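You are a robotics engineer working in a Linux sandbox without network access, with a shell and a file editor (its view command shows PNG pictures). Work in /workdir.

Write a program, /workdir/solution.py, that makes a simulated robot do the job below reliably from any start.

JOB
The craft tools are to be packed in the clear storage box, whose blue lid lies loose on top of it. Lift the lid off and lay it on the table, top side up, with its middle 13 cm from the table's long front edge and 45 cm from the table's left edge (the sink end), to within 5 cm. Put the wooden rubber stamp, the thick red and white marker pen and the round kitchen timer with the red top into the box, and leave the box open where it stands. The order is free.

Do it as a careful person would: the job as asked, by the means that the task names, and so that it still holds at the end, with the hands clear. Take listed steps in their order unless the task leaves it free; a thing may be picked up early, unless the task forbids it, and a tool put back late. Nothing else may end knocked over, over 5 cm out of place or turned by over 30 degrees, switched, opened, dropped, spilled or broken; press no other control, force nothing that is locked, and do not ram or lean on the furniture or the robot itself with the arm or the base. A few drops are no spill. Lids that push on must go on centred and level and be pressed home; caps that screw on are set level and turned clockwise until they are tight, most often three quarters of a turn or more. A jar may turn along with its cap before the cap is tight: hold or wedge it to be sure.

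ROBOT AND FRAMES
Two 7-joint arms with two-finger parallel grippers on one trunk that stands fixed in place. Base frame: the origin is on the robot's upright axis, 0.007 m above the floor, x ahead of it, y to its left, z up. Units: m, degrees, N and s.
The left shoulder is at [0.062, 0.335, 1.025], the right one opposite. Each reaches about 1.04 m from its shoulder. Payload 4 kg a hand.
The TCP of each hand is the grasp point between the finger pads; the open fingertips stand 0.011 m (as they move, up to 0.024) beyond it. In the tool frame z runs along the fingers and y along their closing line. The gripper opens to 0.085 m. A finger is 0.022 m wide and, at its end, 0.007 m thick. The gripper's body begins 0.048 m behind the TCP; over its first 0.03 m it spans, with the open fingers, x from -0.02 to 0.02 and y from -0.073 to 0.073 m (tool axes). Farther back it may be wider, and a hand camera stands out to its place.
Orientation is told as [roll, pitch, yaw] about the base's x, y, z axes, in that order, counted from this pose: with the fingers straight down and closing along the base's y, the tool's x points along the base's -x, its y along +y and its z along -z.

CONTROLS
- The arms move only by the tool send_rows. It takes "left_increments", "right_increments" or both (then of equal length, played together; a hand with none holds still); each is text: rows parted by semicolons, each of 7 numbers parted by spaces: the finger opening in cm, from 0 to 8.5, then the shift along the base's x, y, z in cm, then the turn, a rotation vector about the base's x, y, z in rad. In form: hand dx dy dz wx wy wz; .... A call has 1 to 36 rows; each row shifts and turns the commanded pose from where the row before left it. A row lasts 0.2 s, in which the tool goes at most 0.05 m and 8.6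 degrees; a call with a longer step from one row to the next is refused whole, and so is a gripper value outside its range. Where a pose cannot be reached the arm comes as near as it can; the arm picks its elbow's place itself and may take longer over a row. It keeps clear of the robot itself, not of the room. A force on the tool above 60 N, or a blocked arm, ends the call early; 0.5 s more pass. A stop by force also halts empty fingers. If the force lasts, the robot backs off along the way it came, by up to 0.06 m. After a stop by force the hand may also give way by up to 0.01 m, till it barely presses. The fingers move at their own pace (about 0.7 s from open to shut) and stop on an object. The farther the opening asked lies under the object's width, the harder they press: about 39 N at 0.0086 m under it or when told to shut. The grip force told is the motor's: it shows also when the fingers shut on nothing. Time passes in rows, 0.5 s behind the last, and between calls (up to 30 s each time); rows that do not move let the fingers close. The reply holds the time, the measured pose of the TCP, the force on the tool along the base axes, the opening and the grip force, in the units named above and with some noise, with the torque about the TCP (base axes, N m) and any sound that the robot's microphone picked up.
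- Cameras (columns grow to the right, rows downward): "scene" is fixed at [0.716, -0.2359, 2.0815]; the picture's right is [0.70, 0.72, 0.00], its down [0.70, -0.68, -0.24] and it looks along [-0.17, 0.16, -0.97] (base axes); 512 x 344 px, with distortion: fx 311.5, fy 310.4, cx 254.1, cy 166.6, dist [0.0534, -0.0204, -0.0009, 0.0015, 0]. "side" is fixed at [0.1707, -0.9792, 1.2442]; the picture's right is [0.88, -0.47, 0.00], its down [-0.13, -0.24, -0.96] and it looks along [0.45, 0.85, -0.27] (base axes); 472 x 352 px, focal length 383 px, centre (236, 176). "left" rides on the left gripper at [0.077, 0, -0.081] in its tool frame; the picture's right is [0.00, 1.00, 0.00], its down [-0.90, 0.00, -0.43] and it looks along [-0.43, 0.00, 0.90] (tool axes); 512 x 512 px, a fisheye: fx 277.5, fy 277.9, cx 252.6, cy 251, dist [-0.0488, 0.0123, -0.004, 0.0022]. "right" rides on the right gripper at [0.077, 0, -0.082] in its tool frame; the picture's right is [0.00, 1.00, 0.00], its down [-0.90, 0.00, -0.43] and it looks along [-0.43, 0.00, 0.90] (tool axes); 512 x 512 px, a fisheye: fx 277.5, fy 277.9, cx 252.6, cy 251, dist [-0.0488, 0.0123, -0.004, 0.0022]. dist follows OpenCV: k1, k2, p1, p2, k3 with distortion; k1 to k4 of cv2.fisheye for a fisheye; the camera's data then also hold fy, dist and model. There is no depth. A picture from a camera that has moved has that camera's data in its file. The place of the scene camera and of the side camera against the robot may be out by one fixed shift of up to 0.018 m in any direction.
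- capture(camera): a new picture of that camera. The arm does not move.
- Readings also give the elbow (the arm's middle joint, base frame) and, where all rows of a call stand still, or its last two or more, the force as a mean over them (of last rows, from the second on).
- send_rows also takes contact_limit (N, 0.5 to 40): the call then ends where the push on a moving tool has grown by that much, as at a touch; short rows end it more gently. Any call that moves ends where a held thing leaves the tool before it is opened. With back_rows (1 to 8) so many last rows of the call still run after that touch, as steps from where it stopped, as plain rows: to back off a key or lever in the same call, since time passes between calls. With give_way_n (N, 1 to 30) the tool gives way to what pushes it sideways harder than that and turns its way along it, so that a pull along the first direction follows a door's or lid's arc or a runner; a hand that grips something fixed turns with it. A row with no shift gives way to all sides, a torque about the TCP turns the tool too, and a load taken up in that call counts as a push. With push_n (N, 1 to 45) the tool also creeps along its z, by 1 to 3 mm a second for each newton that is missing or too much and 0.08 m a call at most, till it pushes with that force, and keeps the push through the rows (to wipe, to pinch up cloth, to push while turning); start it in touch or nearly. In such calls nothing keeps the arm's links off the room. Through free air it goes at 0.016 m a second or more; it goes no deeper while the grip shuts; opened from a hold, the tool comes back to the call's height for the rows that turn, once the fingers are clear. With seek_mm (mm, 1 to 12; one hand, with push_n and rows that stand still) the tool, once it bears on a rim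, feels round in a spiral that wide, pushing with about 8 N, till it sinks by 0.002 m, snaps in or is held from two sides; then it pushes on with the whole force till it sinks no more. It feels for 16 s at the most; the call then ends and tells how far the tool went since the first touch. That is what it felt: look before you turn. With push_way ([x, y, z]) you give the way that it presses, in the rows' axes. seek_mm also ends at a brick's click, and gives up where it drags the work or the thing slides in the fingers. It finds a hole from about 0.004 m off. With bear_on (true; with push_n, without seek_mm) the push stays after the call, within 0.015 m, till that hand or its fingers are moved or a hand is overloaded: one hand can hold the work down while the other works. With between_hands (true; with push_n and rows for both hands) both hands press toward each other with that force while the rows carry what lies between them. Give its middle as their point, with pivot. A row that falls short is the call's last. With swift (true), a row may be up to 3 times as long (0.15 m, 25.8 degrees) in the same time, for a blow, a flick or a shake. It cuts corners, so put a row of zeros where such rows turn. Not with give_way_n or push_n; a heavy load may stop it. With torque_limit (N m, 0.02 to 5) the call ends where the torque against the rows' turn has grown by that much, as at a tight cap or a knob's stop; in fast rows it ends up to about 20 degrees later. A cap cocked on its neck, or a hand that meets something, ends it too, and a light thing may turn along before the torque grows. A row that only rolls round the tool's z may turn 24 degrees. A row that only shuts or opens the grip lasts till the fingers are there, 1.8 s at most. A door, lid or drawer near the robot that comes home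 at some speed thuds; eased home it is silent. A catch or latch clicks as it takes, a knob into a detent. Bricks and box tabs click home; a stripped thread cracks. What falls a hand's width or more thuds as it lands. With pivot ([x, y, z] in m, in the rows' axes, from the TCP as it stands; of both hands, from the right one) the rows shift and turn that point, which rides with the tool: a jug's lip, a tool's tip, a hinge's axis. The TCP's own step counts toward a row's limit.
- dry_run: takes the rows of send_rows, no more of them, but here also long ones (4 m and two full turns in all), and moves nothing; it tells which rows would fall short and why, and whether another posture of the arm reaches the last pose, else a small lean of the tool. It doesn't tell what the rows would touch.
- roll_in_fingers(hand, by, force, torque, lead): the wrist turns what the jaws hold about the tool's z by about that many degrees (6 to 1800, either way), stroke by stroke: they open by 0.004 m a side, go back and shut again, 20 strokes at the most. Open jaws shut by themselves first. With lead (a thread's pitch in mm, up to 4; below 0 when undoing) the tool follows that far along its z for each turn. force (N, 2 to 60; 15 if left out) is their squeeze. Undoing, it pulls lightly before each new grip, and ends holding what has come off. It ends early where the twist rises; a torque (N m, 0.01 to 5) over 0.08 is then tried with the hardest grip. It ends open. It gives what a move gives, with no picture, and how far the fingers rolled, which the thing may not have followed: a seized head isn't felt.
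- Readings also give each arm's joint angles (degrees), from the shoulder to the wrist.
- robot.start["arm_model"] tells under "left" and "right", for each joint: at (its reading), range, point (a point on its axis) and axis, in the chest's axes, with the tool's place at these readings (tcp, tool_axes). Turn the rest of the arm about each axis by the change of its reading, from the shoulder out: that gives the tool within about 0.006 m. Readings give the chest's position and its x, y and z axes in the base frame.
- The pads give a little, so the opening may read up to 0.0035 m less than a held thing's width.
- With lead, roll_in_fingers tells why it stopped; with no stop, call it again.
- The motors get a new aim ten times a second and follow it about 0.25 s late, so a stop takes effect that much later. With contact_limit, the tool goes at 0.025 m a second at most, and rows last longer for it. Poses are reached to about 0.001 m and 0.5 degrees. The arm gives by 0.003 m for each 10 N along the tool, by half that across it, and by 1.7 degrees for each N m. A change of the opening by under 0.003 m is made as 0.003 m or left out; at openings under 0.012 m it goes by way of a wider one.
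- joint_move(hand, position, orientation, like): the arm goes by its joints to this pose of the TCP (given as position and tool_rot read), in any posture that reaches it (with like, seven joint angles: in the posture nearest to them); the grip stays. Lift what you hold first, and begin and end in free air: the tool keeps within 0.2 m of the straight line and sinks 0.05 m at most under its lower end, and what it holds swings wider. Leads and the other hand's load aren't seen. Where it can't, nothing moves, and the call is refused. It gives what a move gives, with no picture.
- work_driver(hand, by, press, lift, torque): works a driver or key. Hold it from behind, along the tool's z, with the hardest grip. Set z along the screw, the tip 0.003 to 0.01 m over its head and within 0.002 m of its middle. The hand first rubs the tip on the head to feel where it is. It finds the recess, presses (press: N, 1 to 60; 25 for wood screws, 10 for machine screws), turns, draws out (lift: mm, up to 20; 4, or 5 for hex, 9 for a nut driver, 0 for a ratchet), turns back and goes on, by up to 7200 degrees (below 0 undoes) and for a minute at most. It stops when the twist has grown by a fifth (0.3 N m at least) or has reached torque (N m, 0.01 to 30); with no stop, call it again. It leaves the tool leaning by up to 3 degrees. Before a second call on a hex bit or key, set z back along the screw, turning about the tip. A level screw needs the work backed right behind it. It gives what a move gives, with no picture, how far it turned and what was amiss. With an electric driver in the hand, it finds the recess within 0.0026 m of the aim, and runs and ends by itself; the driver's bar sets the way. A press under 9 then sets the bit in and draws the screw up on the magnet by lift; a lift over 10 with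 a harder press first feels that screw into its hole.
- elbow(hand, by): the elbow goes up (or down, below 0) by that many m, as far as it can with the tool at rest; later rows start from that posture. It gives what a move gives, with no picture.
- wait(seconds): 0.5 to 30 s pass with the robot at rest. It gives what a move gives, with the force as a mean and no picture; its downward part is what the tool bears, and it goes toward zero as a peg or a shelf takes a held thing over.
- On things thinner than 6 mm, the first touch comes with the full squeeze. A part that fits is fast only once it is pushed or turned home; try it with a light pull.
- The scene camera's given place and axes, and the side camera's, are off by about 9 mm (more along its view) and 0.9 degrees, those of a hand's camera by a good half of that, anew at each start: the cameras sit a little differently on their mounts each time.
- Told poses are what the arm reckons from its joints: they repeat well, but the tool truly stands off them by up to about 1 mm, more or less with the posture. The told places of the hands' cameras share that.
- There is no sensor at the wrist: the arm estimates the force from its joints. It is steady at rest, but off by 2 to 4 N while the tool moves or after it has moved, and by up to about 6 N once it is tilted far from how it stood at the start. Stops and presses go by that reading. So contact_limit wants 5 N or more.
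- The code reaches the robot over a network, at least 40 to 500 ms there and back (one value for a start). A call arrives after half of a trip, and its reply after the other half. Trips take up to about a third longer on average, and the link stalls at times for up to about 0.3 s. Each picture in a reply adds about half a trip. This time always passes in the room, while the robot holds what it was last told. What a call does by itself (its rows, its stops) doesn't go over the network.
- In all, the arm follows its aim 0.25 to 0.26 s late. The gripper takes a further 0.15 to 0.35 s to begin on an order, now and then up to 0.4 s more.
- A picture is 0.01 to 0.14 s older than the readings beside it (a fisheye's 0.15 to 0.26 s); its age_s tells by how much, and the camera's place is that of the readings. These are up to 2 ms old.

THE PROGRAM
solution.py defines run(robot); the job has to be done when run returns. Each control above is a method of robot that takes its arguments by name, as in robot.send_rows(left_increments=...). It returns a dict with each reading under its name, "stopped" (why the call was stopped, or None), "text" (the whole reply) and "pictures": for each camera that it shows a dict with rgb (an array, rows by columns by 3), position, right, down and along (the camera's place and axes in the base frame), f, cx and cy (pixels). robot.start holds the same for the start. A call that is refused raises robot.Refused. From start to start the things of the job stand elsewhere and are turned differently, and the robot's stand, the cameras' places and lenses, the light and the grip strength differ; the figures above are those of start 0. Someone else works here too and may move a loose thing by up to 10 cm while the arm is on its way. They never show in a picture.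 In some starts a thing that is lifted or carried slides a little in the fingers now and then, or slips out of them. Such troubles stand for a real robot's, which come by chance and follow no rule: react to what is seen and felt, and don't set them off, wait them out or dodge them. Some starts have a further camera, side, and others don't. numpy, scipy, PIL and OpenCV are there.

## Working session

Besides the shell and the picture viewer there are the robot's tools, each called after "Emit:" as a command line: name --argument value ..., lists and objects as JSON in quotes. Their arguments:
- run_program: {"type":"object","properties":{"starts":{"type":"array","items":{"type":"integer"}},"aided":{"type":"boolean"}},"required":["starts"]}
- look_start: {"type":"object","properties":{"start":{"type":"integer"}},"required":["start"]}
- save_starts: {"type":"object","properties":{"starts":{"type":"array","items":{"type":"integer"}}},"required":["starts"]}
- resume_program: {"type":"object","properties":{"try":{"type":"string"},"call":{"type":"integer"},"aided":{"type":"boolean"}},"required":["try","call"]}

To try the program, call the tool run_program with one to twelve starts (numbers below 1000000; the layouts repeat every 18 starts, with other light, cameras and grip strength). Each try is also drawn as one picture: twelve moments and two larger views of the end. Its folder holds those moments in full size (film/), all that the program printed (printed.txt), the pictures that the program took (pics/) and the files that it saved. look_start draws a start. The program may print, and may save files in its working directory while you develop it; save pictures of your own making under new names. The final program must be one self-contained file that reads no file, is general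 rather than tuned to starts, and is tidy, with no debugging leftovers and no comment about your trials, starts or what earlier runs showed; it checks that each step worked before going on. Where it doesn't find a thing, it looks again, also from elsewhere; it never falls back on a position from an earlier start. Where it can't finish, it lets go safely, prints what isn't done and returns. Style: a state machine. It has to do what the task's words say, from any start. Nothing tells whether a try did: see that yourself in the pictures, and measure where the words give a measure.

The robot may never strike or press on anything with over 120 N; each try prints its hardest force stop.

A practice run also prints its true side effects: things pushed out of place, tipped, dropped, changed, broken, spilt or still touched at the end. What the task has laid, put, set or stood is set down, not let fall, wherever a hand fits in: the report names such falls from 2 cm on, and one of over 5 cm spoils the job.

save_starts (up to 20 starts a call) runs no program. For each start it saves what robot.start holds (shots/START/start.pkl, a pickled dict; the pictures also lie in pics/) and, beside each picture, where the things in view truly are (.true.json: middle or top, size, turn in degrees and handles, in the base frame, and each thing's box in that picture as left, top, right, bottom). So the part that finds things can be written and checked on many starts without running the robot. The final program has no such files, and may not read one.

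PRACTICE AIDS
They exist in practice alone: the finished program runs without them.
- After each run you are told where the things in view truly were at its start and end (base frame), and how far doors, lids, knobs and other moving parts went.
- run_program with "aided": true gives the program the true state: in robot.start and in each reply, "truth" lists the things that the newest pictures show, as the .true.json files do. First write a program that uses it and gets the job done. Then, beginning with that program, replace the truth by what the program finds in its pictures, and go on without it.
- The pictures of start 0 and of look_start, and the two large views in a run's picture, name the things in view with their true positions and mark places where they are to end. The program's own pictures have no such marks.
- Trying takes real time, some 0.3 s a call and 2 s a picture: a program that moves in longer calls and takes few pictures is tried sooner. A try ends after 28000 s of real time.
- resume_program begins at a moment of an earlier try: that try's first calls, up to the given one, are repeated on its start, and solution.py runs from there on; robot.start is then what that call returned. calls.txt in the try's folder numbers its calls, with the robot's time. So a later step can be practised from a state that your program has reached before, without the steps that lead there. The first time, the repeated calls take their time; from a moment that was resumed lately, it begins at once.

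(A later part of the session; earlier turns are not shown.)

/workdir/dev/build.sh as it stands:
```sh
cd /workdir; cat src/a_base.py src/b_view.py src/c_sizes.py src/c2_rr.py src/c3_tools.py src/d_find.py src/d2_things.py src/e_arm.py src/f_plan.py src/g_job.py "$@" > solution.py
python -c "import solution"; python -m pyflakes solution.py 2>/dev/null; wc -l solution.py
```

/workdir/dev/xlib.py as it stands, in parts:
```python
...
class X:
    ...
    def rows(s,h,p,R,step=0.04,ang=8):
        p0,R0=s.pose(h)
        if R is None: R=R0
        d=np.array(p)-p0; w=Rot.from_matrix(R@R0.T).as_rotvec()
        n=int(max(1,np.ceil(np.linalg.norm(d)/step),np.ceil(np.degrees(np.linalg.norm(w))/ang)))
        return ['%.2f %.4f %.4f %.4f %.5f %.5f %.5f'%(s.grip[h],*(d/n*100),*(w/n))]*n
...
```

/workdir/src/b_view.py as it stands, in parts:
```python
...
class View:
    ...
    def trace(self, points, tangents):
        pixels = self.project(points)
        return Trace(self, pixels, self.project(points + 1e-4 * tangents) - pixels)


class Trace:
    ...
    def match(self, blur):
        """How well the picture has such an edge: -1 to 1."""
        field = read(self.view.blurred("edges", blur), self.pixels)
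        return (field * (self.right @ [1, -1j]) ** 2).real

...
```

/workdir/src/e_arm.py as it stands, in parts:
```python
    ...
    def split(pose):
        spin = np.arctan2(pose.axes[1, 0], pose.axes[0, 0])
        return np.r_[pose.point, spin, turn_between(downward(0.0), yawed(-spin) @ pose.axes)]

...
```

Emit:
run_program --starts '[700002,700003,700004,700005,700006,700007,700008,700009,700010,700011,700012,700013]'

```text
start 700002: the program ran to its end; ended at 302 s after 99 calls; force stops 0; side effects: none; picture: runs/032_start700002/film.png
truly, at the start (base frame, m): box lid middle [0.617, 0.035, 1.025], turned 3.0 degrees; kitchen timer middle [0.672, -0.531, 0.788], turned -29.0 degrees; storage box middle [0.637, 0.036, 0.892], turned -87.0 degrees; rubber stamp middle [0.657, -0.308, 0.81], turned 103.0 degrees; marker pen middle [0.544, -0.3, 0.78], turned -71.0 degrees
truly, at the end (base frame, m): box lid middle [0.557, 0.481, 0.783], turned -12.0 degrees; wooden table leaf top [0.613, 0.104, 0.771], turned -87.0 degrees; kitchen timer middle [0.673, -0.054, 0.828], turned 111.0 degrees; storage box middle [0.637, 0.036, 0.892], turned -87.0 degrees; rubber stamp middle [0.591, 0.093, 0.85], turned 63.0 degrees; marker pen middle [0.641, 0.032, 0.82], turned 68.0 degrees
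truly, parts that move: dial turns from 0 (shut) to 355 (open) degrees: 0 at the start, 0 to 0 on the way, 0 at the end
The job is done.

start 700003: the program ran to its end; ended at 297 s after 99 calls; force stops 0; side effects: none; picture: runs/032_start700003/film.png
truly, at the start (base frame, m): box lid middle [0.53, -0.122, 1.028], turned -8.0 degrees; kitchen timer middle [0.572, -0.507, 0.792], turned 31.0 degrees; storage box middle [0.55, -0.124, 0.895], turned -98.0 degrees; rubber stamp middle [0.452, -0.503, 0.813], turned 82.0 degrees; marker pen middle [0.598, -0.666, 0.783], turned -63.0 degrees; plywood blank middle [0.541, -0.131, 0.808], turned -95.0 degrees; plywood blank middle [0.546, -0.124, 0.796], turned -98.0 degrees
truly, at the end (base frame, m): box lid middle [0.581, 0.393, 0.786], turned -22.0 degrees; wooden table leaf top [0.584, 0.011, 0.774], turned -95.0 degrees; kitchen timer middle [0.513, -0.173, 0.831], turned 71.0 degrees; storage box middle [0.55, -0.124, 0.895], turned -98.0 degrees; rubber stamp middle [0.53, -0.055, 0.853], turned 122.0 degrees; marker pen middle [0.597, -0.129, 0.823], turned 76.0 degrees; dial middle [0.513, -0.173, 0.862], turned to 0.1 degrees (shut 0.0, open 355.0)
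truly, parts that move: dial turns from 0 (shut) to 355 (open) degrees: 0 at the start, 0 to 0.2 on the way, 0.1 at the end
The job is done.

start 700004: the program ran to its end; ended at 305 s after 103 calls; force stops 0; side effects: none; picture: runs/032_start700004/film.png
truly, at the start (base frame, m): box lid middle [0.595, 0.05, 1.039], turned 179.0 degrees; kitchen timer middle [0.721, -0.276, 0.802], turned -73.0 degrees; storage box middle [0.575, 0.05, 0.906], turned 89.0 degrees; rubber stamp middle [0.707, -0.402, 0.824], turned -51.0 degrees; marker pen middle [0.583, -0.306, 0.794], turned -133.0 degrees
truly, at the end (base frame, m): box lid middle [0.563, 0.495, 0.797], turned 170.0 degrees; wooden table leaf top [0.609, 0.103, 0.785], turned -88.0 degrees; kitchen timer middle [0.543, -0.011, 0.842], turned -69.0 degrees; storage box middle [0.575, 0.05, 0.906], turned 89.0 degrees; rubber stamp middle [0.546, 0.142, 0.864], turned -173.0 degrees; marker pen middle [0.575, 0.096, 0.834], turned -152.0 degrees
truly, parts that move: dial turns from 0 (shut) to 355 (open) degrees: 0 at the start, 0 to 0 on the way, 0 at the end
The job is done.

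start 700005: the program ran to its end; ended at 305 s after 99 calls; force stops 0; side effects: none; picture: runs/032_start700005/film.png
truly, at the start (base frame, m): box lid middle [0.607, 0.02, 1.032], turned 3.0 degrees; kitchen timer middle [0.547, -0.516, 0.796], turned -110.0 degrees; storage box middle [0.627, 0.021, 0.9], turned -87.0 degrees; rubber stamp middle [0.676, -0.244, 0.818], turned -51.0 degrees; marker pen middle [0.527, -0.388, 0.788], turned 164.0 degrees
truly, at the end (base frame, m): box lid middle [0.551, 0.473, 0.791], turned -13.0 degrees; wooden table leaf top [0.603, 0.09, 0.779], turned -87.0 degrees; kitchen timer middle [0.662, -0.066, 0.836], turned 30.0 degrees; storage box middle [0.627, 0.021, 0.9], turned -87.0 degrees; rubber stamp middle [0.593, 0.092, 0.858], turned -31.0 degrees; marker pen middle [0.629, -0.007, 0.828], turned -136.0 degrees
truly, parts that move: dial turns from 0 (shut) to 355 (open) degrees: 0 at the start, 0 to 0 on the way, 0 at the end
The job is done.

start 700006: the program ran to its end; ended at 312 s after 103 calls; force stops 0; side effects: none; picture: runs/032_start700006/film.png
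truly, at the start (base frame, m): box lid middle [0.631, 0.019, 1.029], turned 172.0 degrees; wooden table leaf top [0.639, 0.117, 0.776], turned -89.0 degrees; kitchen timer middle [0.722, -0.48, 0.793], turned 143.0 degrees; storage box middle [0.611, 0.022, 0.897], turned 82.0 degrees; rubber stamp middle [0.685, -0.25, 0.815], turned -97.0 degrees; marker pen middle [0.582, -0.622, 0.785], turned 27.0 degrees
truly, at the end (base frame, m): box lid middle [0.595, 0.504, 0.787], turned 171.0 degrees; wooden table leaf top [0.639, 0.117, 0.776], turned -89.0 degrees; kitchen timer middle [0.569, -0.051, 0.833], turned -177.0 degrees; storage box middle [0.611, 0.022, 0.897], turned 82.0 degrees; rubber stamp middle [0.588, 0.097, 0.855], turned -97.0 degrees; marker pen middle [0.641, 0.018, 0.825], turned 87.0 degrees
truly, parts that move: dial turns from 0 (shut) to 355 (open) degrees: 0 at the start, 0 to 0 on the way, 0 at the end
The job is done.

start 700007: the program ran to its end; ended at 483 s after 153 calls; force stops 0; side effects: none; picture: runs/032_start700007/film.png
truly, at the start (base frame, m): box lid middle [0.568, 0.038, 1.035], turned -2.0 degrees; kitchen timer middle [0.736, -0.403, 0.799], turned -99.0 degrees; storage box middle [0.588, 0.037, 0.903], turned -92.0 degrees; rubber stamp middle [0.499, -0.278, 0.821], turned 163.0 degrees; marker pen middle [0.554, -0.51, 0.791], turned -58.0 degrees
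truly, at the end (base frame, m): box lid middle [0.575, 0.441, 0.794], turned -16.0 degrees; kitchen timer middle [0.555, -0.021, 0.839], turned -78.0 degrees; storage box middle [0.588, 0.037, 0.903], turned -92.0 degrees; rubber stamp middle [0.56, 0.114, 0.861], turned -97.0 degrees; marker pen middle [0.616, 0.053, 0.83], turned 91.0 degrees
truly, parts that move: dial turns from 0 (shut) to 355 (open) degrees: 0 at the start, 0 to 0.1 on the way, 0.1 at the end
Setback in carry_tool: the right hand lost what it held
Setback in carry_tool: the right hand lost what it held
Setback in carry_tool: the right hand lost what it held
The job is done.

start 700008: the program ran to its end; ended at 287 s after 103 calls; force stops 0; side effects: none; picture: runs/032_start700008/film.png
truly, at the start (base frame, m): box lid middle [0.618, -0.053, 1.024], turned 174.0 degrees; wooden table leaf top [0.647, 0.018, 0.77], turned -94.0 degrees; kitchen timer middle [0.664, -0.611, 0.787], turned -91.0 degrees; storage box middle [0.598, -0.051, 0.891], turned 84.0 degrees; rubber stamp middle [0.544, -0.329, 0.809], turned 155.0 degrees; marker pen middle [0.537, -0.54, 0.779], turned -172.0 degrees
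truly, at the end (base frame, m): box lid middle [0.642, 0.411, 0.782], turned 164.0 degrees; wooden table leaf top [0.647, 0.018, 0.77], turned -94.0 degrees; kitchen timer middle [0.59, -0.138, 0.827], turned 9.0 degrees; storage box middle [0.598, -0.051, 0.891], turned 84.0 degrees; rubber stamp middle [0.58, 0.047, 0.849], turned 175.0 degrees; marker pen middle [0.599, -0.046, 0.819], turned -152.0 degrees
truly, parts that move: dial turns from 0 (shut) to 355 (open) degrees: 0 at the start, 0 to 0 on the way, 0 at the end
The job is done.

start 700009: the program ran to its end; ended at 288 s after 99 calls; force stops 0; side effects: none; picture: runs/032_start700009/film.png
truly, at the start (base frame, m): box lid middle [0.627, 0.022, 1.033], turned 1.0 degrees; kitchen timer middle [0.728, -0.337, 0.796], turned 90.0 degrees; storage box middle [0.647, 0.023, 0.9], turned -89.0 degrees; rubber stamp middle [0.552, -0.519, 0.818], turned 89.0 degrees; marker pen middle [0.64, -0.44, 0.788], turned 6.0 degrees
truly, at the end (base frame, m): box lid middle [0.582, 0.478, 0.791], turned -12.0 degrees; kitchen timer middle [0.62, -0.041, 0.836], turned 91.0 degrees; storage box middle [0.647, 0.023, 0.9], turned -89.0 degrees; rubber stamp middle [0.616, 0.11, 0.858], turned 29.0 degrees; marker pen middle [0.648, 0.065, 0.828], turned 25.0 degrees
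truly, parts that move: dial turns from 0 (shut) to 355 (open) degrees: 0 at the start, 0 to 0 on the way, 0 at the end
The job is done.

start 700010: the program ran to its end; ended at 304 s after 103 calls; force stops 0; side effects: none; picture: runs/032_start700010/film.png
truly, at the start (base frame, m): box lid middle [0.576, -0.054, 1.025], turned 167.0 degrees; kitchen timer middle [0.56, -0.437, 0.789], turned 158.0 degrees; storage box middle [0.556, -0.05, 0.892], turned 77.0 degrees; rubber stamp middle [0.458, -0.577, 0.81], turned 135.0 degrees; marker pen middle [0.45, -0.354, 0.781], turned -99.0 degrees
truly, at the end (base frame, m): box lid middle [0.567, 0.419, 0.783], turned 162.0 degrees; wooden table leaf top [0.575, 0.024, 0.772], turned -94.0 degrees; kitchen timer middle [0.578, -0.147, 0.829], turned -62.0 degrees; storage box middle [0.556, -0.05, 0.892], turned 77.0 degrees; rubber stamp middle [0.525, 0.034, 0.85], turned -146.0 degrees; marker pen middle [0.556, -0.049, 0.82], turned 60.0 degrees
truly, parts that move: dial turns from 0 (shut) to 355 (open) degrees: 0 at the start, 0 to 0 on the way, 0 at the end
The job is done.

start 700011: the program ran to its end; ended at 423 s after 135 calls; force stops 0; side effects: timer was dropped, not set down; kitchen timer was let fall 24 cm into its place; picture: runs/032_start700011/film.png
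truly, at the start (base frame, m): box lid middle [0.605, 0.057, 1.029], turned 5.0 degrees; kitchen timer middle [0.663, -0.211, 0.793], turned 107.0 degrees; storage box middle [0.625, 0.059, 0.896], turned -85.0 degrees; rubber stamp middle [0.764, -0.267, 0.814], turned 145.0 degrees; marker pen middle [0.758, -0.578, 0.784], turned 92.0 degrees
truly, at the end (base frame, m): box lid middle [0.531, 0.506, 0.787], turned -9.0 degrees; wooden table leaf top [0.598, 0.126, 0.775], turned -85.0 degrees; kitchen timer middle [0.602, -0.007, 0.832], turned 149.0 degrees; storage box middle [0.625, 0.059, 0.896], turned -85.0 degrees; rubber stamp middle [0.603, 0.127, 0.854], turned 167.0 degrees; marker pen middle [0.673, 0.061, 0.824], turned 92.0 degrees
truly, parts that move: dial turns from 0 (shut) to 355 (open) degrees: 0 at the start, 0 to 0 on the way, 0 at the end
Setback in carry_tool: the right hand lost what it held
Setback in carry_tool: the right hand lost what it held
The job is done.

start 700012: the program ran to its end; ended at 392 s after 116 calls; force stops 0; side effects: none; picture: runs/032_start700012/film.png
truly, at the start (base frame, m): box lid middle [0.578, 0.078, 1.042], turned 11.0 degrees; kitchen timer middle [0.692, -0.19, 0.805], turned 9.0 degrees; storage box middle [0.598, 0.081, 0.909], turned -79.0 degrees; rubber stamp middle [0.719, -0.423, 0.827], turned 179.0 degrees; marker pen middle [0.724, -0.337, 0.797], turned 156.0 degrees
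truly, at the end (base frame, m): box lid middle [0.545, 0.484, 0.8], turned -12.0 degrees; wooden table leaf top [0.601, 0.082, 0.788], turned -87.0 degrees; kitchen timer middle [0.586, -0.013, 0.845], turned 106.0 degrees; storage box middle [0.598, 0.081, 0.909], turned -79.0 degrees; rubber stamp middle [0.631, 0.185, 0.842], turned 141.0 degrees; marker pen middle [0.614, 0.087, 0.837], turned 135.0 degrees
truly, parts that move: dial turns from 0 (shut) to 355 (open) degrees: 0 at the start, 0 to 0.1 on the way, 0.1 at the end
Setback in carry_tool: the right hand lost what it held
The job is done.

start 700013: the program ran to its end; ended at 355 s after 121 calls; force stops 0; side effects: none; picture: runs/032_start700013/film.png
truly, at the start (base frame, m): box lid middle [0.6, 0.156, 1.025], turned -172.0 degrees; kitchen timer middle [0.676, -0.104, 0.789], turned 62.0 degrees; storage box middle [0.58, 0.154, 0.892], turned 98.0 degrees; rubber stamp middle [0.516, -0.104, 0.81], turned 147.0 degrees; marker pen middle [0.506, -0.49, 0.78], turned -71.0 degrees
truly, at the end (base frame, m): box lid middle [0.514, 0.544, 0.783], turned 173.0 degrees; wooden table leaf top [0.579, 0.145, 0.771], turned -87.0 degrees; kitchen timer middle [0.561, 0.071, 0.828], turned 165.0 degrees; storage box middle [0.58, 0.154, 0.892], turned 98.0 degrees; rubber stamp middle [0.54, 0.223, 0.85], turned 152.0 degrees; marker pen middle [0.58, 0.151, 0.819], turned 29.0 degrees
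truly, parts that move: dial turns from 0 (shut) to 355 (open) degrees: 0 at the start, 0 to 0.1 on the way, 0.1 at the end
Setback in carry_tool: the right hand lost what it held
The job is done.
```

```bash
cd /workdir && ls runs/032_start700012 runs/032_start700012/pics | head -80; cat runs/032_start700012/printed.txt; cut -c1-220 runs/032_start700011/calls.txt | tail -100 | head -70
```

```text
runs/032_start700012:
calls.txt
film
film.png
pics
printed.txt
solution.py

runs/032_start700012/pics:
000_left.json
000_left.png
000_right.json
000_right.png
000_scene.json
000_scene.png
000_side.json
000_side.png
001_scene.json
001_scene.png
004_right.json
004_right.png
006_right.json
006_right.png
009_left.json
009_left.png
011_left.json
011_left.png
014_left.json
014_left.png
016_left.json
016_left.png
022_left.json
022_left.png
025_left.json
025_left.png
042_left.json
042_left.png
045_right.json
045_right.png
047_right.json
047_right.png
050_right.json
050_right.png
053_right.json
053_right.png
055_right.json
055_right.png
069_right.json
069_right.png
074_right.json
074_right.png
076_right.json
076_right.png
078_right.json
078_right.png
081_right.json
081_right.png
083_right.json
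083_right.png
095_right.json
095_right.png
100_right.json
100_right.png
102_right.json
102_right.png
104_right.json
104_right.png
107_right.json
107_right.png
109_right.json
109_right.png
119_right.json
119_right.png
122_right.json
122_right.png
124_right.json
124_right.png
127_right.json
127_right.png
129_right.json
Setback in carry_tool: the right hand lost what it held
The job is done.
36 94.3 s send_rows
37 94.4 s capture
38 117.8 s joint_move
39 117.9 s capture
40 119.9 s send_rows
41 120.1 s capture
42 121.6 s send_rows
43 125.7 s send_rows
44 127.9 s send_rows
45 132.3 s send_rows
46 133.9 s send_rows
47 141.9 s send_rows
48 144.3 s send_rows
49 146.2 s send_rows
50 149.7 s joint_move
51 149.9 s capture
52 151.9 s send_rows
53 152.1 s capture
54 154.1 s send_rows
55 154.3 s capture
56 187.0 s joint_move
57 187.2 s capture
58 189.2 s send_rows
59 189.3 s capture
60 192.8 s send_rows
61 196.8 s send_rows
62 198.5 s send_rows
63 202.9 s send_rows
64 206.2 s send_rows
65 214.0 s send_rows
66 218.8 s send_rows
67 220.2 s send_rows
68 221.8 s send_rows
69 221.9 s capture
70 223.9 s send_rows
71 225.5 s send_rows
72 229.3 s joint_move
73 229.4 s capture
74 231.3 s send_rows
75 231.4 s capture
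76 233.5 s send_rows
77 233.6 s capture
78 264.2 s joint_move
79 264.3 s capture
80 266.3 s send_rows
81 266.5 s capture
82 269.0 s send_rows
83 273.0 s send_rows
84 275.1 s send_rows
85 279.0 s send_rows
86 282.1 s send_rows
87 283.8 s send_rows
88 284.8 s send_rows
89 286.4 s send_rows
90 289.7 s joint_move
91 289.8 s capture
92 291.7 s send_rows
93 291.9 s capture
94 293.9 s send_rows
95 294.0 s capture
96 319.8 s joint_move
97 319.9 s capture
98 321.9 s send_rows
99 322.1 s capture
100 324.5 s send_rows
101 328.6 s send_rows
102 330.6 s send_rows
103 332.5 s send_rows
104 334.6 s send_rows
105 342.4 s send_rows
```

View /workdir/runs/032_start700012/film.png

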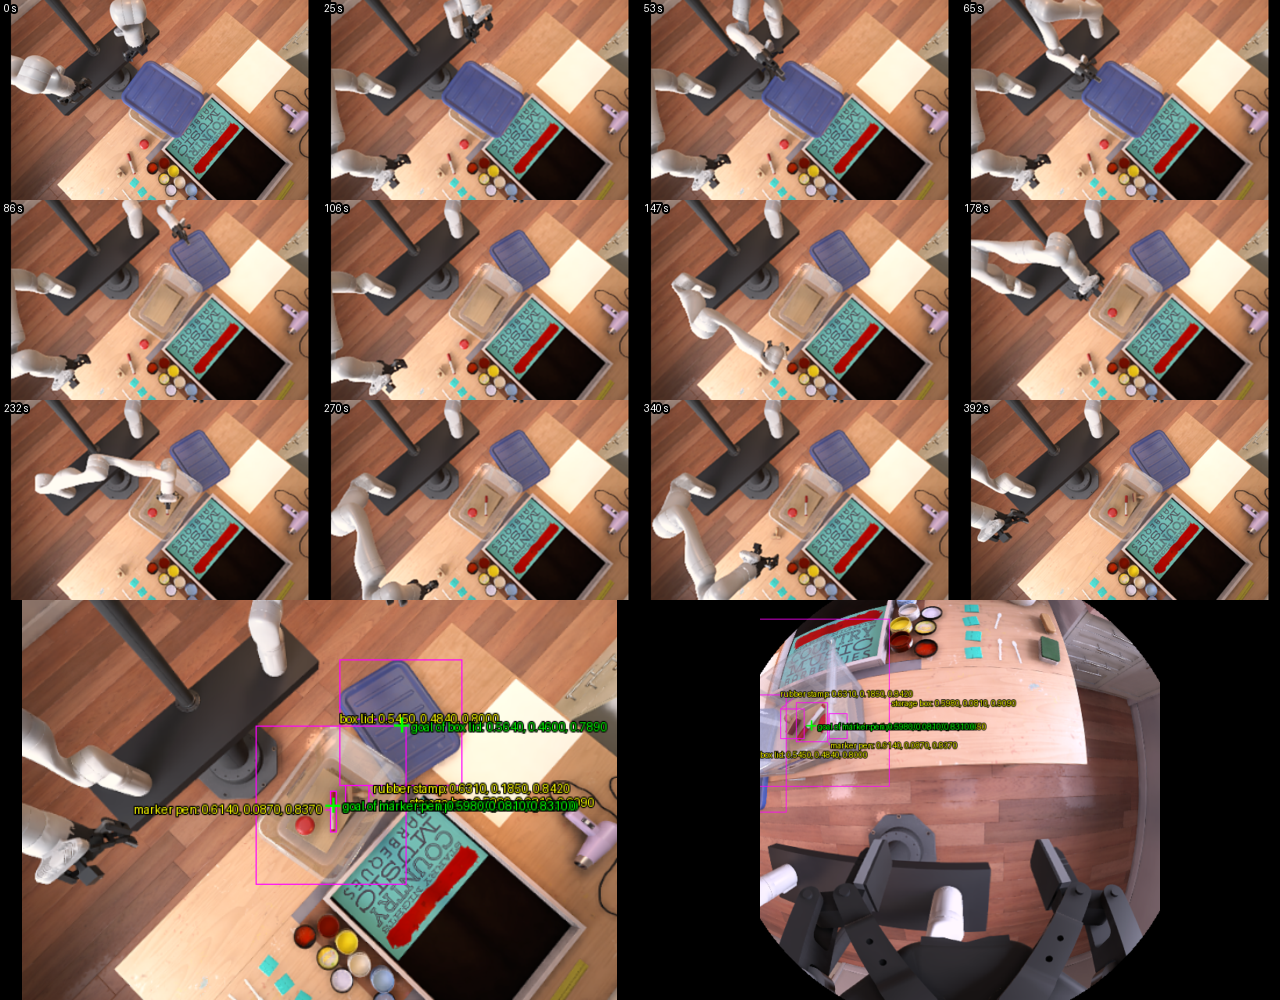

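View /workdir/runs/032_start700011/film.png

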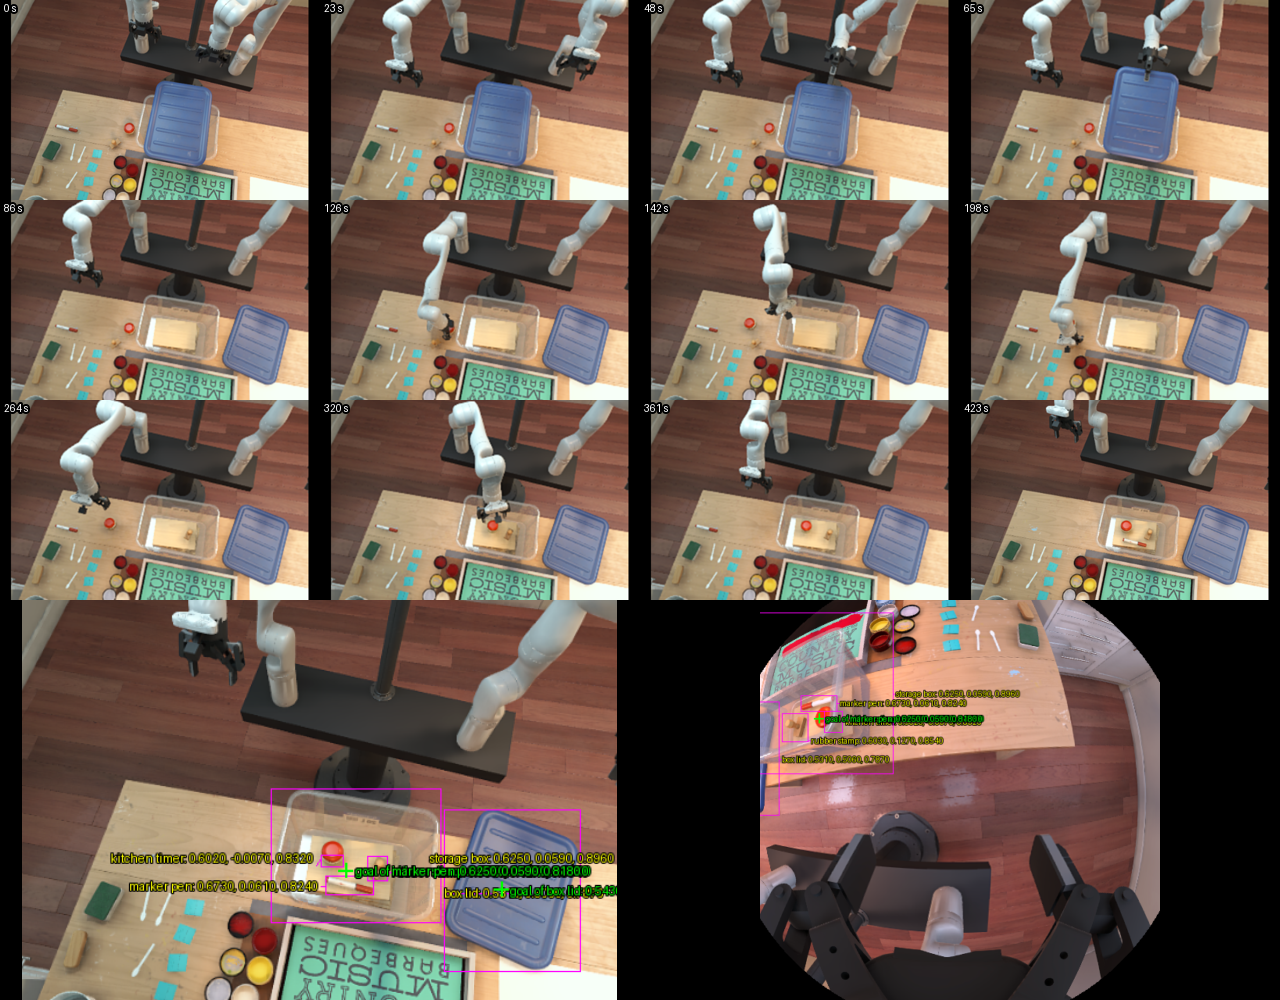

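```bash
cd /workdir && cat > solution.py <<'EOF'
def run(robot):
    r = robot.capture(camera="right")
    print({k: v for k, v in robot.start.items() if k.startswith("right_")})
    print([t for t in r.get("truth", []) if "timer" in t["name"]])
EOF
```

```text
(no output)
```

Emit:
resume_program --try "032_start700011" --call 85 --aided true

```text
start 700011: the program ran to its end; ended at 279 s after 1 calls; force stops 0; side effects: timer/top is still touched; picture: runs/033_start700011/film.png
truly, at the start (base frame, m): box lid middle [0.605, 0.057, 1.029], turned 5.0 degrees; kitchen timer middle [0.663, -0.211, 0.793], turned 107.0 degrees; storage box middle [0.625, 0.059, 0.896], turned -85.0 degrees; rubber stamp middle [0.764, -0.267, 0.814], turned 145.0 degrees; marker pen middle [0.758, -0.578, 0.784], turned 92.0 degrees
truly, at the end (base frame, m): box lid middle [0.531, 0.506, 0.787], turned -9.0 degrees; kitchen timer middle [0.661, -0.295, 0.825], turned 142.0 degrees; storage box middle [0.625, 0.059, 0.896], turned -85.0 degrees; rubber stamp middle [0.603, 0.127, 0.854], turned 167.0 degrees; marker pen middle [0.758, -0.578, 0.784], turned 92.0 degrees; dial middle [0.661, -0.295, 0.856], turned to 0.0 degrees (shut 0.0, open 355.0); small squeegee middle [0.844, -0.347, 0.778], turned 99.0 degrees; red paste lid middle [0.854, -0.202, 0.784], turned -85.0 degrees; stir stick middle [0.872, -0.43, 0.776], turned -1.0 degrees; small squeegee middle [0.92, -0.345, 0.778], turned 87.0 degrees; red paste jar middle [0.877, -0.122, 0.799], turned 10.0 degrees; stir stick middle [0.873, -0.485, 0.776], turned 12.0 degrees; yellow paste lid middle [0.951, -0.189, 0.784], turned -85.0 degrees; small squeegee middle [0.994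, -0.335, 0.778], turned 105.0 degrees; plywood blank middle [0.618, 0.05, 0.809], turned -82.0 degrees; yellow paste jar middle [0.951, -0.109, 0.799], turned 10.0 degrees
truly, parts that move: dial turns from 0 (shut) to 355 (open) degrees: 0 at the start, 0 to 0 on the way, 0 at the end
{'right_position': [0.6609, -0.2957, 0.8751], 'right_tool_rot': [-0.4, -0.2, -140.1], 'right_wrist_force': [-0.3, -0.4, -0.3], 'right_moment': [0.13, -0.04, -0.05], 'right_opening': 0.0616, 'right_grasp_force': 20.5, 'right_joint angles': [-1.3, 48.7, -9.3, 64.2, 7.3, 68.0, 32.2], 'right_elbow': [0.375, -0.3429, 1.3029]}
[{'name': 'kitchen timer', 'centre': [0.661, -0.295, 0.825], 'size': [0.062, 0.062, 0.034], 'yaw': 142.0, 'tilt': 0, 'foot_top_z': [0.808, 0.843]}]
```

```bash
cd /workdir && bash dev/build.sh; md5sum solution.py; ls -d runs/033*; ls runs/033*/pics | tail -5
```

```text
1558 solution.py
36cc35ef5cb51bacdaa5defe19ac6d54  solution.py
runs/033_start700011
109_right.json
109_right.png
```

View /workdir/runs/033_start700011/pics/109_right.png

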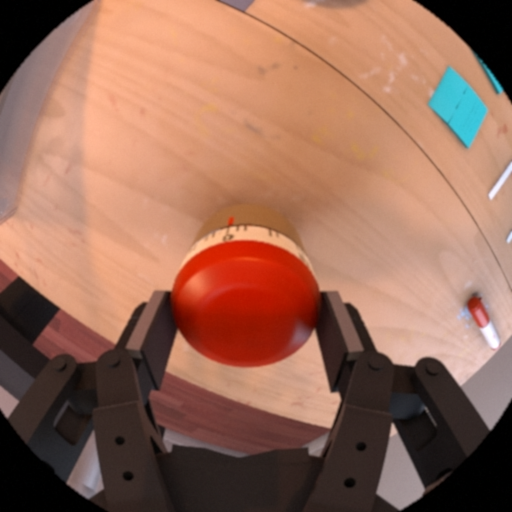

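```bash
cd /workdir && cat dev/slip.py | head -40; cat dev/data.py; ls runs | awk -F_ '{print $1}' | uniq -c | tr '\n' ';'; grep -A14 "STATE grip_tool" runs/031_start90016/trace.txt | cut -c1-170 | head -80
```

```text
import glob,pickle,sys
exec(open('src/a_base.py').read())
np.set_printoptions(precision=0,suppress=True,linewidth=220)
for f in sorted(glob.glob('runs/017_*/log.pkl')):
    log=pickle.load(open(f,'rb'))['log']; out=[]
    for e in log:
        w=e['tag'].split(' ',1)
        if w[0] in('lift','carry'):
            n=w[1] if len(w)>1 else 'box lid'; h=e['camera']; t={t['name']:t for t in e['truth']}.get(n)
            if not t: continue
            ax=Rotation.from_euler('xyz',e['read'][h+'_tool_rot'],degrees=True).as_matrix()@FINGERS_DOWN
            out.append('%s%s%s t%d'%(w[0][0],n[0].upper(),(np.array(t['centre'])-e['read'][h+'_position'])@ax*1000,t['tilt']))
    print(f[5:-8],' '.join(out).replace('.','').replace('  ',' '))
import glob,pickle,sys,time,os
for _f in sorted(glob.glob('src/[a-f]*.py')): exec(open(_f).read())
np.set_printoptions(precision=1,suppress=True,linewidth=220)
from PIL import Image,ImageDraw
LOGS=[f for f in sorted(glob.glob('runs/01[1257]_*/log.pkl')) if f.split('/')[1] not in('011_start15','012_start15','015_start123')]
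def load(f):
    d=pickle.load(open(f,'rb')); T={t['name']:t for t in d['start'].get('truth',[])}
    for e in d['log']:
        T={**T,**{t['name']:t for t in e['truth'] or []}}; e['T']=T
    return d
def tool_of(read,h): return Pose(np.array(read[h+'_position']),Rotation.from_euler('xyz',read[h+'_tool_rot'],degrees=True).as_matrix()@FINGERS_DOWN)
def shot_of(e):
    h=e['camera']; return Shot(e['picture'],tool_of(e['read'],h),e['read'][h+'_opening'])
def view_of(e,mounts=None):
    if e['camera'] in('scene','side'): return View(e['picture'])
    return hand_view(shot_of(e),mounts[e['camera']] if mounts else np.zeros(4))
def first(d,tag): return next((e for e in d['log'] if e['tag']==tag),None)
def place_of(t):
    y=t['yaw']*DEG
    if t['name']=='storage box': y+=np.pi/2
    return np.array([*t['centre'][:2],t['foot_top_z'][0],wrap(y,np.pi)])
def crop(rgb,px,r,size):
    return Image.fromarray(rgb).crop((int(px[0])-r,int(px[1])-r,int(px[0])+r,int(px[1])+r)).resize((size,size),Image.BICUBIC)
def sheet(ims,n,out='/tmp/m.png'):
    w=max(i.width for i in ims);h=max(i.height for i in ims); M=Image.new('RGB',(n*w,-(-len(ims)//n)*h))
    for i,im in enumerate(ims): M.paste(im,((i%n)*w,(i//n)*h))
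    M.save(out)
def dots(v,sets,scale=1):
    im=Image.fromarray(v.rgb); im=im.resize((int(im.width*scale),int(im.height*scale)),Image.BICUBIC); dr=ImageDraw.Draw(im)
    for pts,c in sets:
        for p in (v.project(np.asarray(pts).reshape(-1,3))+0.5)*scale-0.5: dr.point((round(p[0]),round(p[1])),c)
    return im
def mounts_of(f,d):
    c=f.replace('log.pkl','mounts.pkl')
    if not os.path.exists(c):
        pickle.dump({h:find_mount([shot_of(first(d,t)) for t in tags]) for h,tags in (('left',['L1','L3']),('right',['R1','R2']))},open(c,'wb'))
    return pickle.load(open(c,'rb'))
def heat(A,k=8):
    A=np.asarray(A); return Image.fromarray(cv2.applyColorMap((np.clip(A/A.max(),0,1)*255).astype(np.uint8),cv2.COLORMAP_JET)[...,::-1]).resize((A.shape[1]*k,A.shape[0]*k),0)

def err(a,b): return np.r_[(a-b)[:3]*1000,wrap(a[3]-b[3],np.pi)/DEG]
def table_of(d):
    leaf=d['log'][-1]['T']['wooden table leaf']; t=np.array([*leaf['top'],wrap((leaf['yaw']+90)*DEG,np.pi)]); t[:3]=to_base(t,[-0.15,0.83,0]); return t
def overlay(v,things,r=60,size=360,at=None):
    c=v.project(things[0].place[:3]+0.02*UP if at is None else at); im=crop(v.rgb,c,r,size); dr=ImageDraw.Draw(im); k=size/(2*r)
    for th,col in zip(things,[(0,255,0),(0,0,255),(255,255,0),(0,255,255)]):
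        for p in (silhouette(v,th.rest,th.place)[0]-[int(c[0])-r,int(c[1])-r]+0.5)*k: dr.ellipse((p[0]-1,p[1]-1,p[0]+1,p[1]+1),col)
    dr.text((3,3),' '.join('%.2f'%t.fit for t in things),(255,255,255))
    return im
def strip(tb,box,lo=0.01,hi=0.29,step=0.006):
    pts=to_base(tb,grid(np.arange(lo,hi,step),np.arange(-1.66+lo,-0.9,step),[0])); return pts[rectangle_distance(to_local(box,pts),*BOX_HALF,0)>0]
def tool_view(d,m,t):
    e=t if isinstance(t,dict) else first(d,t); box=place_of(e['T']['storage box'])
    return view_of(e,m).without(solid=box_solid(box)).against(strip(table_of(d),box,step=0.015))
      1 002;      1 003;      1 004;      1 005;      1 006;      2 008;      1 009;      1 010;      4 011;      6 012;      1 014;     10 015;      1 016;      3 017;      2 018;     10 019;      1 020;      1 021;      7 022;     12 023;      8 024;      6 025;     12 026;     12 027;     12 029;      2 030;     12 031;     12 032;      1 033;STATE grip_tool kit r0 [ 0.731 -0.14   0.787  0.   ] 0.58 
   42 r 141.5 [0.7308, -0.14, 0.8972] F [1.8, -0.9, -0.1] 0.0853 0.0 [0.731, -0.139, 0.805] -9.0 0   
   43 r 145.8 [0.7313, -0.1405, 0.8123] F [-0.7, -0.8, -0.1] 0.0853 0.0 [0.731, -0.139, 0.805] -9.0 0   
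   44 r 148.3 [0.7314, -0.1406, 0.8127] F [-0.5, -0.7, 0.1] 0.062 20.4 [0.731, -0.139, 0.805] -9.0 0   
STATE carry_tool kit r0 [ 0.731 -0.14   0.787  0.   ] 0.58 
   45 r 151.6 [0.727, -0.1549, 0.8886] F [0.8, -0.4, -1.0] 0.0124 0.0 [0.728, -0.14, 0.805] -9.0 0 stopped in row 6 (right hand): the held thing left the tool; the comma 
SETBACK
   put room 0.036 cost 0.50
STATE recover  
   46 r 153.4 [0.727, -0.155, 0.8886] F [0.8, -0.6, -1.0] 0.032 0.0 [0.728, -0.14, 0.805] -9.0 0   
   47 r 161.6 [0.6819, -0.3072, 0.8885] F [0.7, -2.7, 0.6] 0.032 0.1 [0.728, -0.14, 0.805] -9.0 0   
   48 r 169.6 [0.6447, 0.0157, 1.1279] F [2.1, -3.8, 0.4] 0.032 0.1 [0.728, -0.14, 0.805] -9.0 0   
   49 r 171.8 [0.6447, 0.0155, 1.1282] F [1.9, -4.0, 0.5] 0.0853 0.1 [0.728, -0.14, 0.805] -9.0 0   
STATE find_tools  []
   50 r 179.0 [0.5126, 0.0054, 1.2028] F [1.4, -2.4, 0.0] 0.0853 0.1 [0.728, -0.14, 0.805] -9.0 0   [ 44  24  -2  51  17  89 -44]
--
STATE grip_tool kit r0 [ 0.728 -0.141  0.787  0.   ] 0.51 
   60 r 220.0 [0.7279, -0.1423, 0.8969] F [2.0, -0.3, -1.3] 0.0853 0.0 [0.728, -0.14, 0.805] -9.0 0   
   61 r 224.4 [0.7284, -0.1425, 0.8112] F [1.3, -0.4, 1.2] 0.0853 0.0 [0.728, -0.14, 0.805] -9.0 0   
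   62 r 227.0 [0.7283, -0.1422, 0.8116] F [0.9, -1.4, -0.8] 0.062 20.7 [0.728, -0.14, 0.805] -9.0 0   
STATE carry_tool kit r0 [ 0.728 -0.141  0.787  0.   ] 0.51 
   63 r 230.2 [0.7271, -0.1468, 0.8882] F [1.9, -1.1, -1.1] 0.0 17.1 [0.728, -0.141, 0.805] -13.0 0 stopped in row 5 (right hand): the held thing left the tool; the comma
SETBACK
   put room 0.036 cost 0.50
STATE recover  
   64 r 232.2 [0.7271, -0.1467, 0.8883] F [2.2, -0.8, -1.0] 0.0188 0.1 [0.728, -0.141, 0.805] -13.0 0   
   65 r 240.4 [0.6842, -0.3061, 0.8889] F [0.2, -2.2, 1.2] 0.0188 0.1 [0.728, -0.141, 0.805] -13.0 0   
   66 r 248.4 [0.6434, 0.0161, 1.1276] F [0.0, -2.8, 0.2] 0.0188 0.1 [0.728, -0.141, 0.805] -13.0 0   
   67 r 250.8 [0.6437, 0.0166, 1.1275] F [0.4, -3.1, 0.1] 0.0853 0.0 [0.728, -0.141, 0.805] -13.0 0   
STATE find_tools  []
   68 r 258.1 [0.5121, 0.0061, 1.2031] F [2.6, -2.5, -0.3] 0.0853 0.0 [0.728, -0.141, 0.805] -13.0 0   [ 44  24  -2  51  17  89 -44]
--
STATE grip_tool kit r0 [ 0.728 -0.142  0.787  0.   ] 0.50 
   78 r 298.9 [0.7282, -0.1426, 0.8971] F [3.0, -1.2, 0.4] 0.0853 0.0 [0.728, -0.141, 0.805] -13.0 0   
   79 r 303.3 [0.7281, -0.1429, 0.8121] F [1.1, -1.5, 1.3] 0.0853 0.0 [0.728, -0.141, 0.805] -13.0 0   
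   80 r 305.7 [0.7283, -0.1431, 0.8129] F [1.0, -1.6, 3.0] 0.0616 20.8 [0.728, -0.141, 0.805] -13.0 0   
STATE carry_tool kit r0 [ 0.728 -0.142  0.787  0.   ] 0.50 
   81 r 314.8 [0.683, -0.3073, 0.8893] F [0.0, -2.3, -3.1] 0.0612 19.6 [0.682, -0.309, 0.88] 137.0 0   
   82 r 317.1 [0.6828, -0.3078, 0.8885] F [2.2, -3.9, -1.9] 0.0612 19.6 [0.683, -0.31, 0.88] -177.0 1   
   83 r 320.5 [0.6445, 0.0167, 1.1291] F [1.4, -2.9, -2.6] 0.0612 19.7 [0.649, 0.017, 1.117] -175.0 20   
   put room 0.036 cost 0.50
STATE set_tool_down kit r0 [ 0.644  0.016  0.827 -2.793] 0.50 
   84 r 328.6 [0.6446, 0.0168, 0.9605] F [2.4, -1.3, 0.2] 0.0612 19.7 [0.646, 0.015, 0.947] -176.0 4   
   85 r 334.5 [0.6443, 0.0164, 0.8578] F [-1.4, -0.5, 0.4] 0.0612 20.1 [0.645, 0.015, 0.845] -177.0 0 stopped in row 25 (right hand): the force on the tool changed by as 
   86 r 336.7 [0.6444, 0.0164, 0.8578] F [-0.9, -1.0, 0.5] 0.0816 0.1 [0.645, 0.014, 0.845] -177.0 0   
   87 r 338.7 [0.6431, 0.0165, 0.9379] F [1.0, -1.8, -1.9] 0.0816 0.1 [0.645, 0.014, 0.845] -177.0 0   
   88 capture right #25
--
STATE grip_tool rub r0 [ 0.519 -0.17   0.787  1.364] 0.49 
   101 r 381.9 [0.5208, -0.1705, 0.9288] F [2.5, -2.5, -0.2] 0.0624 0.1 [0.517, -0.171, 0.826] 78.0 0   
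   102 r 386.2 [0.5209, -0.1703, 0.8439] F [2.8, -2.0, 2.8] 0.0624 0.0 [0.517, -0.171, 0.826] 78.0 0   
   103 r 388.4 [0.5208, -0.1704, 0.844] F [2.4, -2.2, 2.8] 0.0252 20.6 [0.517, -0.171, 0.826] 78.0 0   
STATE carry_tool rub r0 [ 0.519 -0.17   0.787  1.364] 0.49 
   104 r 394.1 [0.6709, -0.2173, 0.9012] F [0.7, -1.8, -1.5] 0.0252 20.9 [0.668, -0.22, 0.882] 117.0 1   
   105 r 397.9 [0.6252, 0.1822, 1.128] F [0.6, -2.5, -1.8] 0.0252 21.2 [0.626, 0.183, 1.108] 117.0 14   
   put room 0.039 cost 0.45
STATE set_tool_down rub r0 [0.625 0.18  0.827 2.062] 0.49 
   106 r 406.1 [0.6252, 0.1818, 0.9534] F [1.1, -3.1, -0.2] 0.0252 20.9 [0.623, 0.179, 0.934] 117.0 1   
   107 r 410.8 [0.6254, 0.1822, 0.886] F [1.1, -2.7, -0.1] 0.0252 20.8 [0.623, 0.179, 0.866] 117.0 0 stopped in row 18 (right hand): the force on the tool changed by as m
   108 r 412.7 [0.6254, 0.1821, 0.8859] F [1.3, -2.8, -0.4] 0.0464 0.3 [0.623, 0.179, 0.866] 117.0 0   
   109 r 414.9 [0.6253, 0.1817, 0.9681] F [1.1, -1.8, -1.5] 0.0464 0.0 [0.623, 0.179, 0.866] 117.0 0   
   110 capture right #31
   111 r 417.7 [0.6255, 0.1811, 1.1284] F [1.5, -2.3, -0.8] 0.0464 0.0 [0.623, 0.179, 0.866] 117.0 0   
--
STATE grip_tool mar r0 [ 0.747 -0.296  0.787  1.203] 0.61 
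   123 r 451.4 [0.7455, -0.2995, 0.9001] F [2.8, -0.5, -1.4] 0.0532 0.0 [0.748, -0.298, 0.796] 69.0 0   
   124 r 455.9 [0.7458, -0.2989, 0.8144] F [0.6, -2.6, -0.1] 0.0532 0.1 [0.748, -0.298, 0.796] 69.0 0   
   125 r 458.1 [0.7459, -0.2995, 0.8149] F [0.8, -2.4, -0.1] 0.0168 20.6 [0.748, -0.298, 0.796] 69.0 0   
STATE carry_tool mar r0 [ 0.747 -0.296  0.787  1.203] 0.61 
   126 r 464.5 [0.6745, -0.2476, 0.8437] F [1.0, -1.2, -1.6] 0.0168 20.8 [0.675, -0.25, 0.825] -31.0 6   
   127 r 468.0 [0.6335, 0.0933, 1.1292] F [1.0, -3.5, -1.2] 0.0164 20.8 [0.639, 0.096, 1.111] -32.0 26   
   put room 0.013 cost 1.36
STATE set_tool_down mar r0 [ 0.636  0.091  0.827 -0.542] 0.61 
   128 r 476.2 [0.6329, 0.0925, 0.9649] F [1.7, -2.9, -1.2] 0.0164 20.5 [0.634, 0.092, 0.946] -31.0 12   
   129 r 482.5 [0.6335, 0.0923, 0.8538] F [2.3, -2.2, 1.2] 0.0168 21.2 [0.634, 0.091, 0.836] -31.0 0 stopped in row 26 (right hand): the force on the tool changed by as m
   130 r 484.5 [0.633, 0.0926, 0.8536] F [2.3, -2.1, 0.8] 0.0369 0.0 [0.633, 0.091, 0.836] -31.0 0   
   131 r 486.7 [0.6327, 0.0924, 0.9395] F [1.3, -2.0, -0.9] 0.0369 0.1 [0.633, 0.091, 0.836] -31.0 0   
   132 capture right #37
   133 r 489.6 [0.6325, 0.0919, 1.1284] F [1.4, -4.0, -0.3] 0.0369 0.1 [0.633, 0.091, 0.836] -31.0 0   
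```

```bash
cd /workdir && cat > dev/slides.py <<'EOF'
import glob,re,sys,numpy as np
pat=re.compile(r'^\s+(\d+) r (\S+) (\[[^]]*\]) F \[[^]]*\] (\S+) (\S+) (\[[^]]*\])? ?(\S*) ?(\S*) ?(.*)')
n=0; big=0
for f in sorted(sum((glob.glob('runs/%s_*/trace.txt'%r) for r in sys.argv[1:]),[])):
    state=None; rows=[]; last=None
    def flush():
        global n,big
        if rows:
            n+=1; d=[r[0] for r in rows]
            if max(d)-d[0]>6 or any(r[3] for r in rows): big+=1; print('%-16s'%f.split('/')[1],name,' | '.join('%3.0f o%2.0f F%2.0f t%.1f%s'%(r[0]-d[0],r[1]*1000,r[2],r[4]-rows[0][4],' LOST' if r[3] else '') for r in rows))
        rows.clear()
    for l in open(f):
        if l.startswith('STATE'):
            state=l.split()[1]
            if state=='carry_tool': flush(); name=l.split()[2]+l.split()[3]; rows.append(last)
            elif state!='set_tool_down': flush()
            continue
        m=pat.match(l)
        if m and m[6]:
            last=(1000*np.linalg.norm(np.subtract(eval(m[3]),eval(m[6]))),float(m[4]),float(m[5]),'left the tool' in l,float(m[2]))
            if state=='carry_tool' or state=='set_tool_down' and (last[2]>5 or last[3]): rows.append(last)
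    flush()
print(n,big)
EOF
python dev/slides.py 022 023 024 026 027 030 031
```

```text
022_start15      marr0   0 o17 F26 t0.0 |   0 o17 F26 t8.0 | 199 o 0 F19 t9.3 LOST
022_start15      kitr0   0 o61 F25 t0.0 |  76 o51 F 0 t5.3 LOST
022_start15      kitr0   0 o62 F26 t0.0 | 257 o47 F 2 t7.5 LOST
022_start24      rubr0   0 o25 F39 t0.0 |  95 o 0 F30 t3.4 LOST
022_start24      kitr0   0 o62 F39 t0.0 |  79 o10 F 1 t3.6 LOST
022_start28      rubr0   0 o25 F28 t0.0 |  -0 o25 F29 t8.2 |  96 o 0 F21 t9.8 LOST
022_start30      rubr0   0 o25 F45 t0.0 | 297 o 0 F26 t6.9 LOST
022_start30      kitr0   0 o62 F44 t0.0 |  76 o47 F 2 t6.0 LOST
022_start30      kitr0   0 o62 F44 t0.0 |  78 o50 F 2 t4.7 LOST
022_start30      kitr0   0 o62 F45 t0.0 |  45 o61 F44 t8.0 |  45 o61 F44 t11.2 |  45 o61 F44 t18.9 |  44 o61 F44 t22.8 |  44 o61 F44 t24.0
022_start6       kitr0   0 o62 F38 t0.0 |  76 o 0 F23 t7.3 LOST
022_start7       kitr0   0 o62 F43 t0.0 |  81 o 0 F19 t2.2 LOST
023_start13      kitr0   0 o62 F21 t0.0 |  76 o 0 F14 t1.9 LOST
023_start30      marr0   0 o17 F44 t0.0 |  35 o 0 F33 t2.4 LOST
023_start30      kitr0   0 o62 F45 t0.0 |   0 o62 F44 t7.0 | 532 o43 F 2 t9.1 LOST
023_start37      kitr0   0 o62 F36 t0.0 |   0 o62 F37 t4.7 | 333 o11 F 0 t6.9 LOST
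023_start40      kitr0   0 o61 F30 t0.0 |  75 o49 F 2 t5.8 LOST
023_start40      kitr0   0 o62 F30 t0.0 |  -1 o62 F29 t2.9 |   3 o61 F29 t6.8 |   4 o61 F29 t14.7 |  13 o61 F29 t20.5
023_start41      kitr0   0 o62 F36 t0.0 |  -1 o62 F36 t5.3 |   7 o61 F34 t9.4 |  10 o61 F35 t17.5 |  11 o61 F34 t23.6
023_start41      marr0   0 o17 F35 t0.0 |  48 o 0 F25 t2.3 LOST
023_start50      marr0   0 o17 F35 t0.0 |  28 o 0 F27 t4.8 LOST
024_start15      kitr0   0 o61 F26 t0.0 |  83 o46 F 2 t4.7 LOST
024_start30      rubr0   0 o25 F45 t0.0 | 114 o 0 F26 t4.0 LOST
024_start37      marr0   0 o17 F37 t0.0 |  33 o 0 F28 t5.6 LOST
024_start37      marr0   0 o17 F37 t0.0 |  29 o 0 F29 t5.1 LOST
024_start44      kitr0   0 o62 F33 t0.0 |  79 o40 F 2 t2.6 LOST
024_start44      kitr0   0 o61 F33 t0.0 |  76 o 0 F18 t2.5 LOST
024_start44      kitr0   0 o61 F32 t0.0 |  75 o 0 F27 t6.0 LOST
024_start44      kitr0   0 o61 F33 t0.0 |  38 o62 F33 t6.2 |  38 o62 F33 t8.9 |  38 o62 F33 t16.7 |  38 o62 F32 t20.8
024_start44      rubr0   0 o25 F34 t0.0 | 115 o 0 F26 t5.4 LOST
026_start1800    kitr0   0 o61 F34 t0.0 |  86 o 0 F13 t2.9 LOST
026_start1800    kitr0   0 o62 F34 t0.0 |  92 o22 F 2 t3.9 LOST
026_start1803    kitr0   0 o62 F37 t0.0 |  98 o51 F 0 t3.3 LOST
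026_start1809    marr0   0 o17 F30 t0.0 |  43 o 0 F23 t3.2 LOST
026_start1809    marr0   0 o17 F30 t0.0 |  28 o 0 F22 t4.9 LOST
026_start1811    kitr0   0 o61 F27 t0.0 |  76 o41 F 2 t4.2 LOST
026_start1811    marr0   0 o17 F26 t0.0 |  37 o 0 F21 t5.8 LOST
027_start1813    rubr0   0 o25 F43 t0.0 |  71 o 0 F23 t4.1 LOST
027_start1814    kitr0   0 o62 F39 t0.0 |  76 o38 F 2 t4.2 LOST
027_start1815    marr0   0 o17 F26 t0.0 |  31 o 0 F22 t6.4 LOST
027_start1816    kitr0   0 o62 F34 t0.0 |  79 o33 F 2 t2.6 LOST
027_start1817    kitr0   0 o61 F25 t0.0 |   3 o61 F26 t4.9 |   8 o61 F25 t7.6 |  15 o61 F25 t15.4 |  15 o61 F26 t20.4
027_start90004   kitr0   0 o61 F20 t0.0 |  85 o41 F 2 t2.9 LOST
027_start90004   kitr0   0 o62 F20 t0.0 |   0 o62 F19 t6.6 |   7 o61 F19 t9.4 |   7 o61 F19 t17.2 |  11 o61 F19 t22.6
030_start90008   kitr0   0 o61 F27 t0.0 |  -0 o61 F27 t4.9 |  13 o61 F26 t7.6 |  13 o61 F26 t15.5 |  13 o61 F26 t20.7
031_start1815    kitr0   0 o61 F26 t0.0 |  78 o 0 F 4 t3.1 LOST
031_start90009   rubr0   0 o25 F39 t0.0 |   1 o25 F38 t4.4 |   9 o25 F40 t7.7 |  10 o25 F39 t15.5 |  10 o25 F39 t20.0
031_start90010   kitr0   0 o62 F41 t0.0 |  40 o62 F39 t6.8 |  40 o62 F39 t9.3 |  40 o62 F39 t17.1 |  40 o62 F39 t21.2
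031_start90014   marr0   0 o17 F39 t0.0 |  39 o 0 F27 t3.8 LOST
031_start90015   kitr0   0 o62 F35 t0.0 |  76 o 0 F25 t3.0 LOST
031_start90016   kitr0   0 o62 F20 t0.0 |  77 o12 F 0 t3.3 LOST
031_start90016   kitr0   0 o62 F21 t0.0 |  76 o 0 F17 t3.2 LOST
238 52
```

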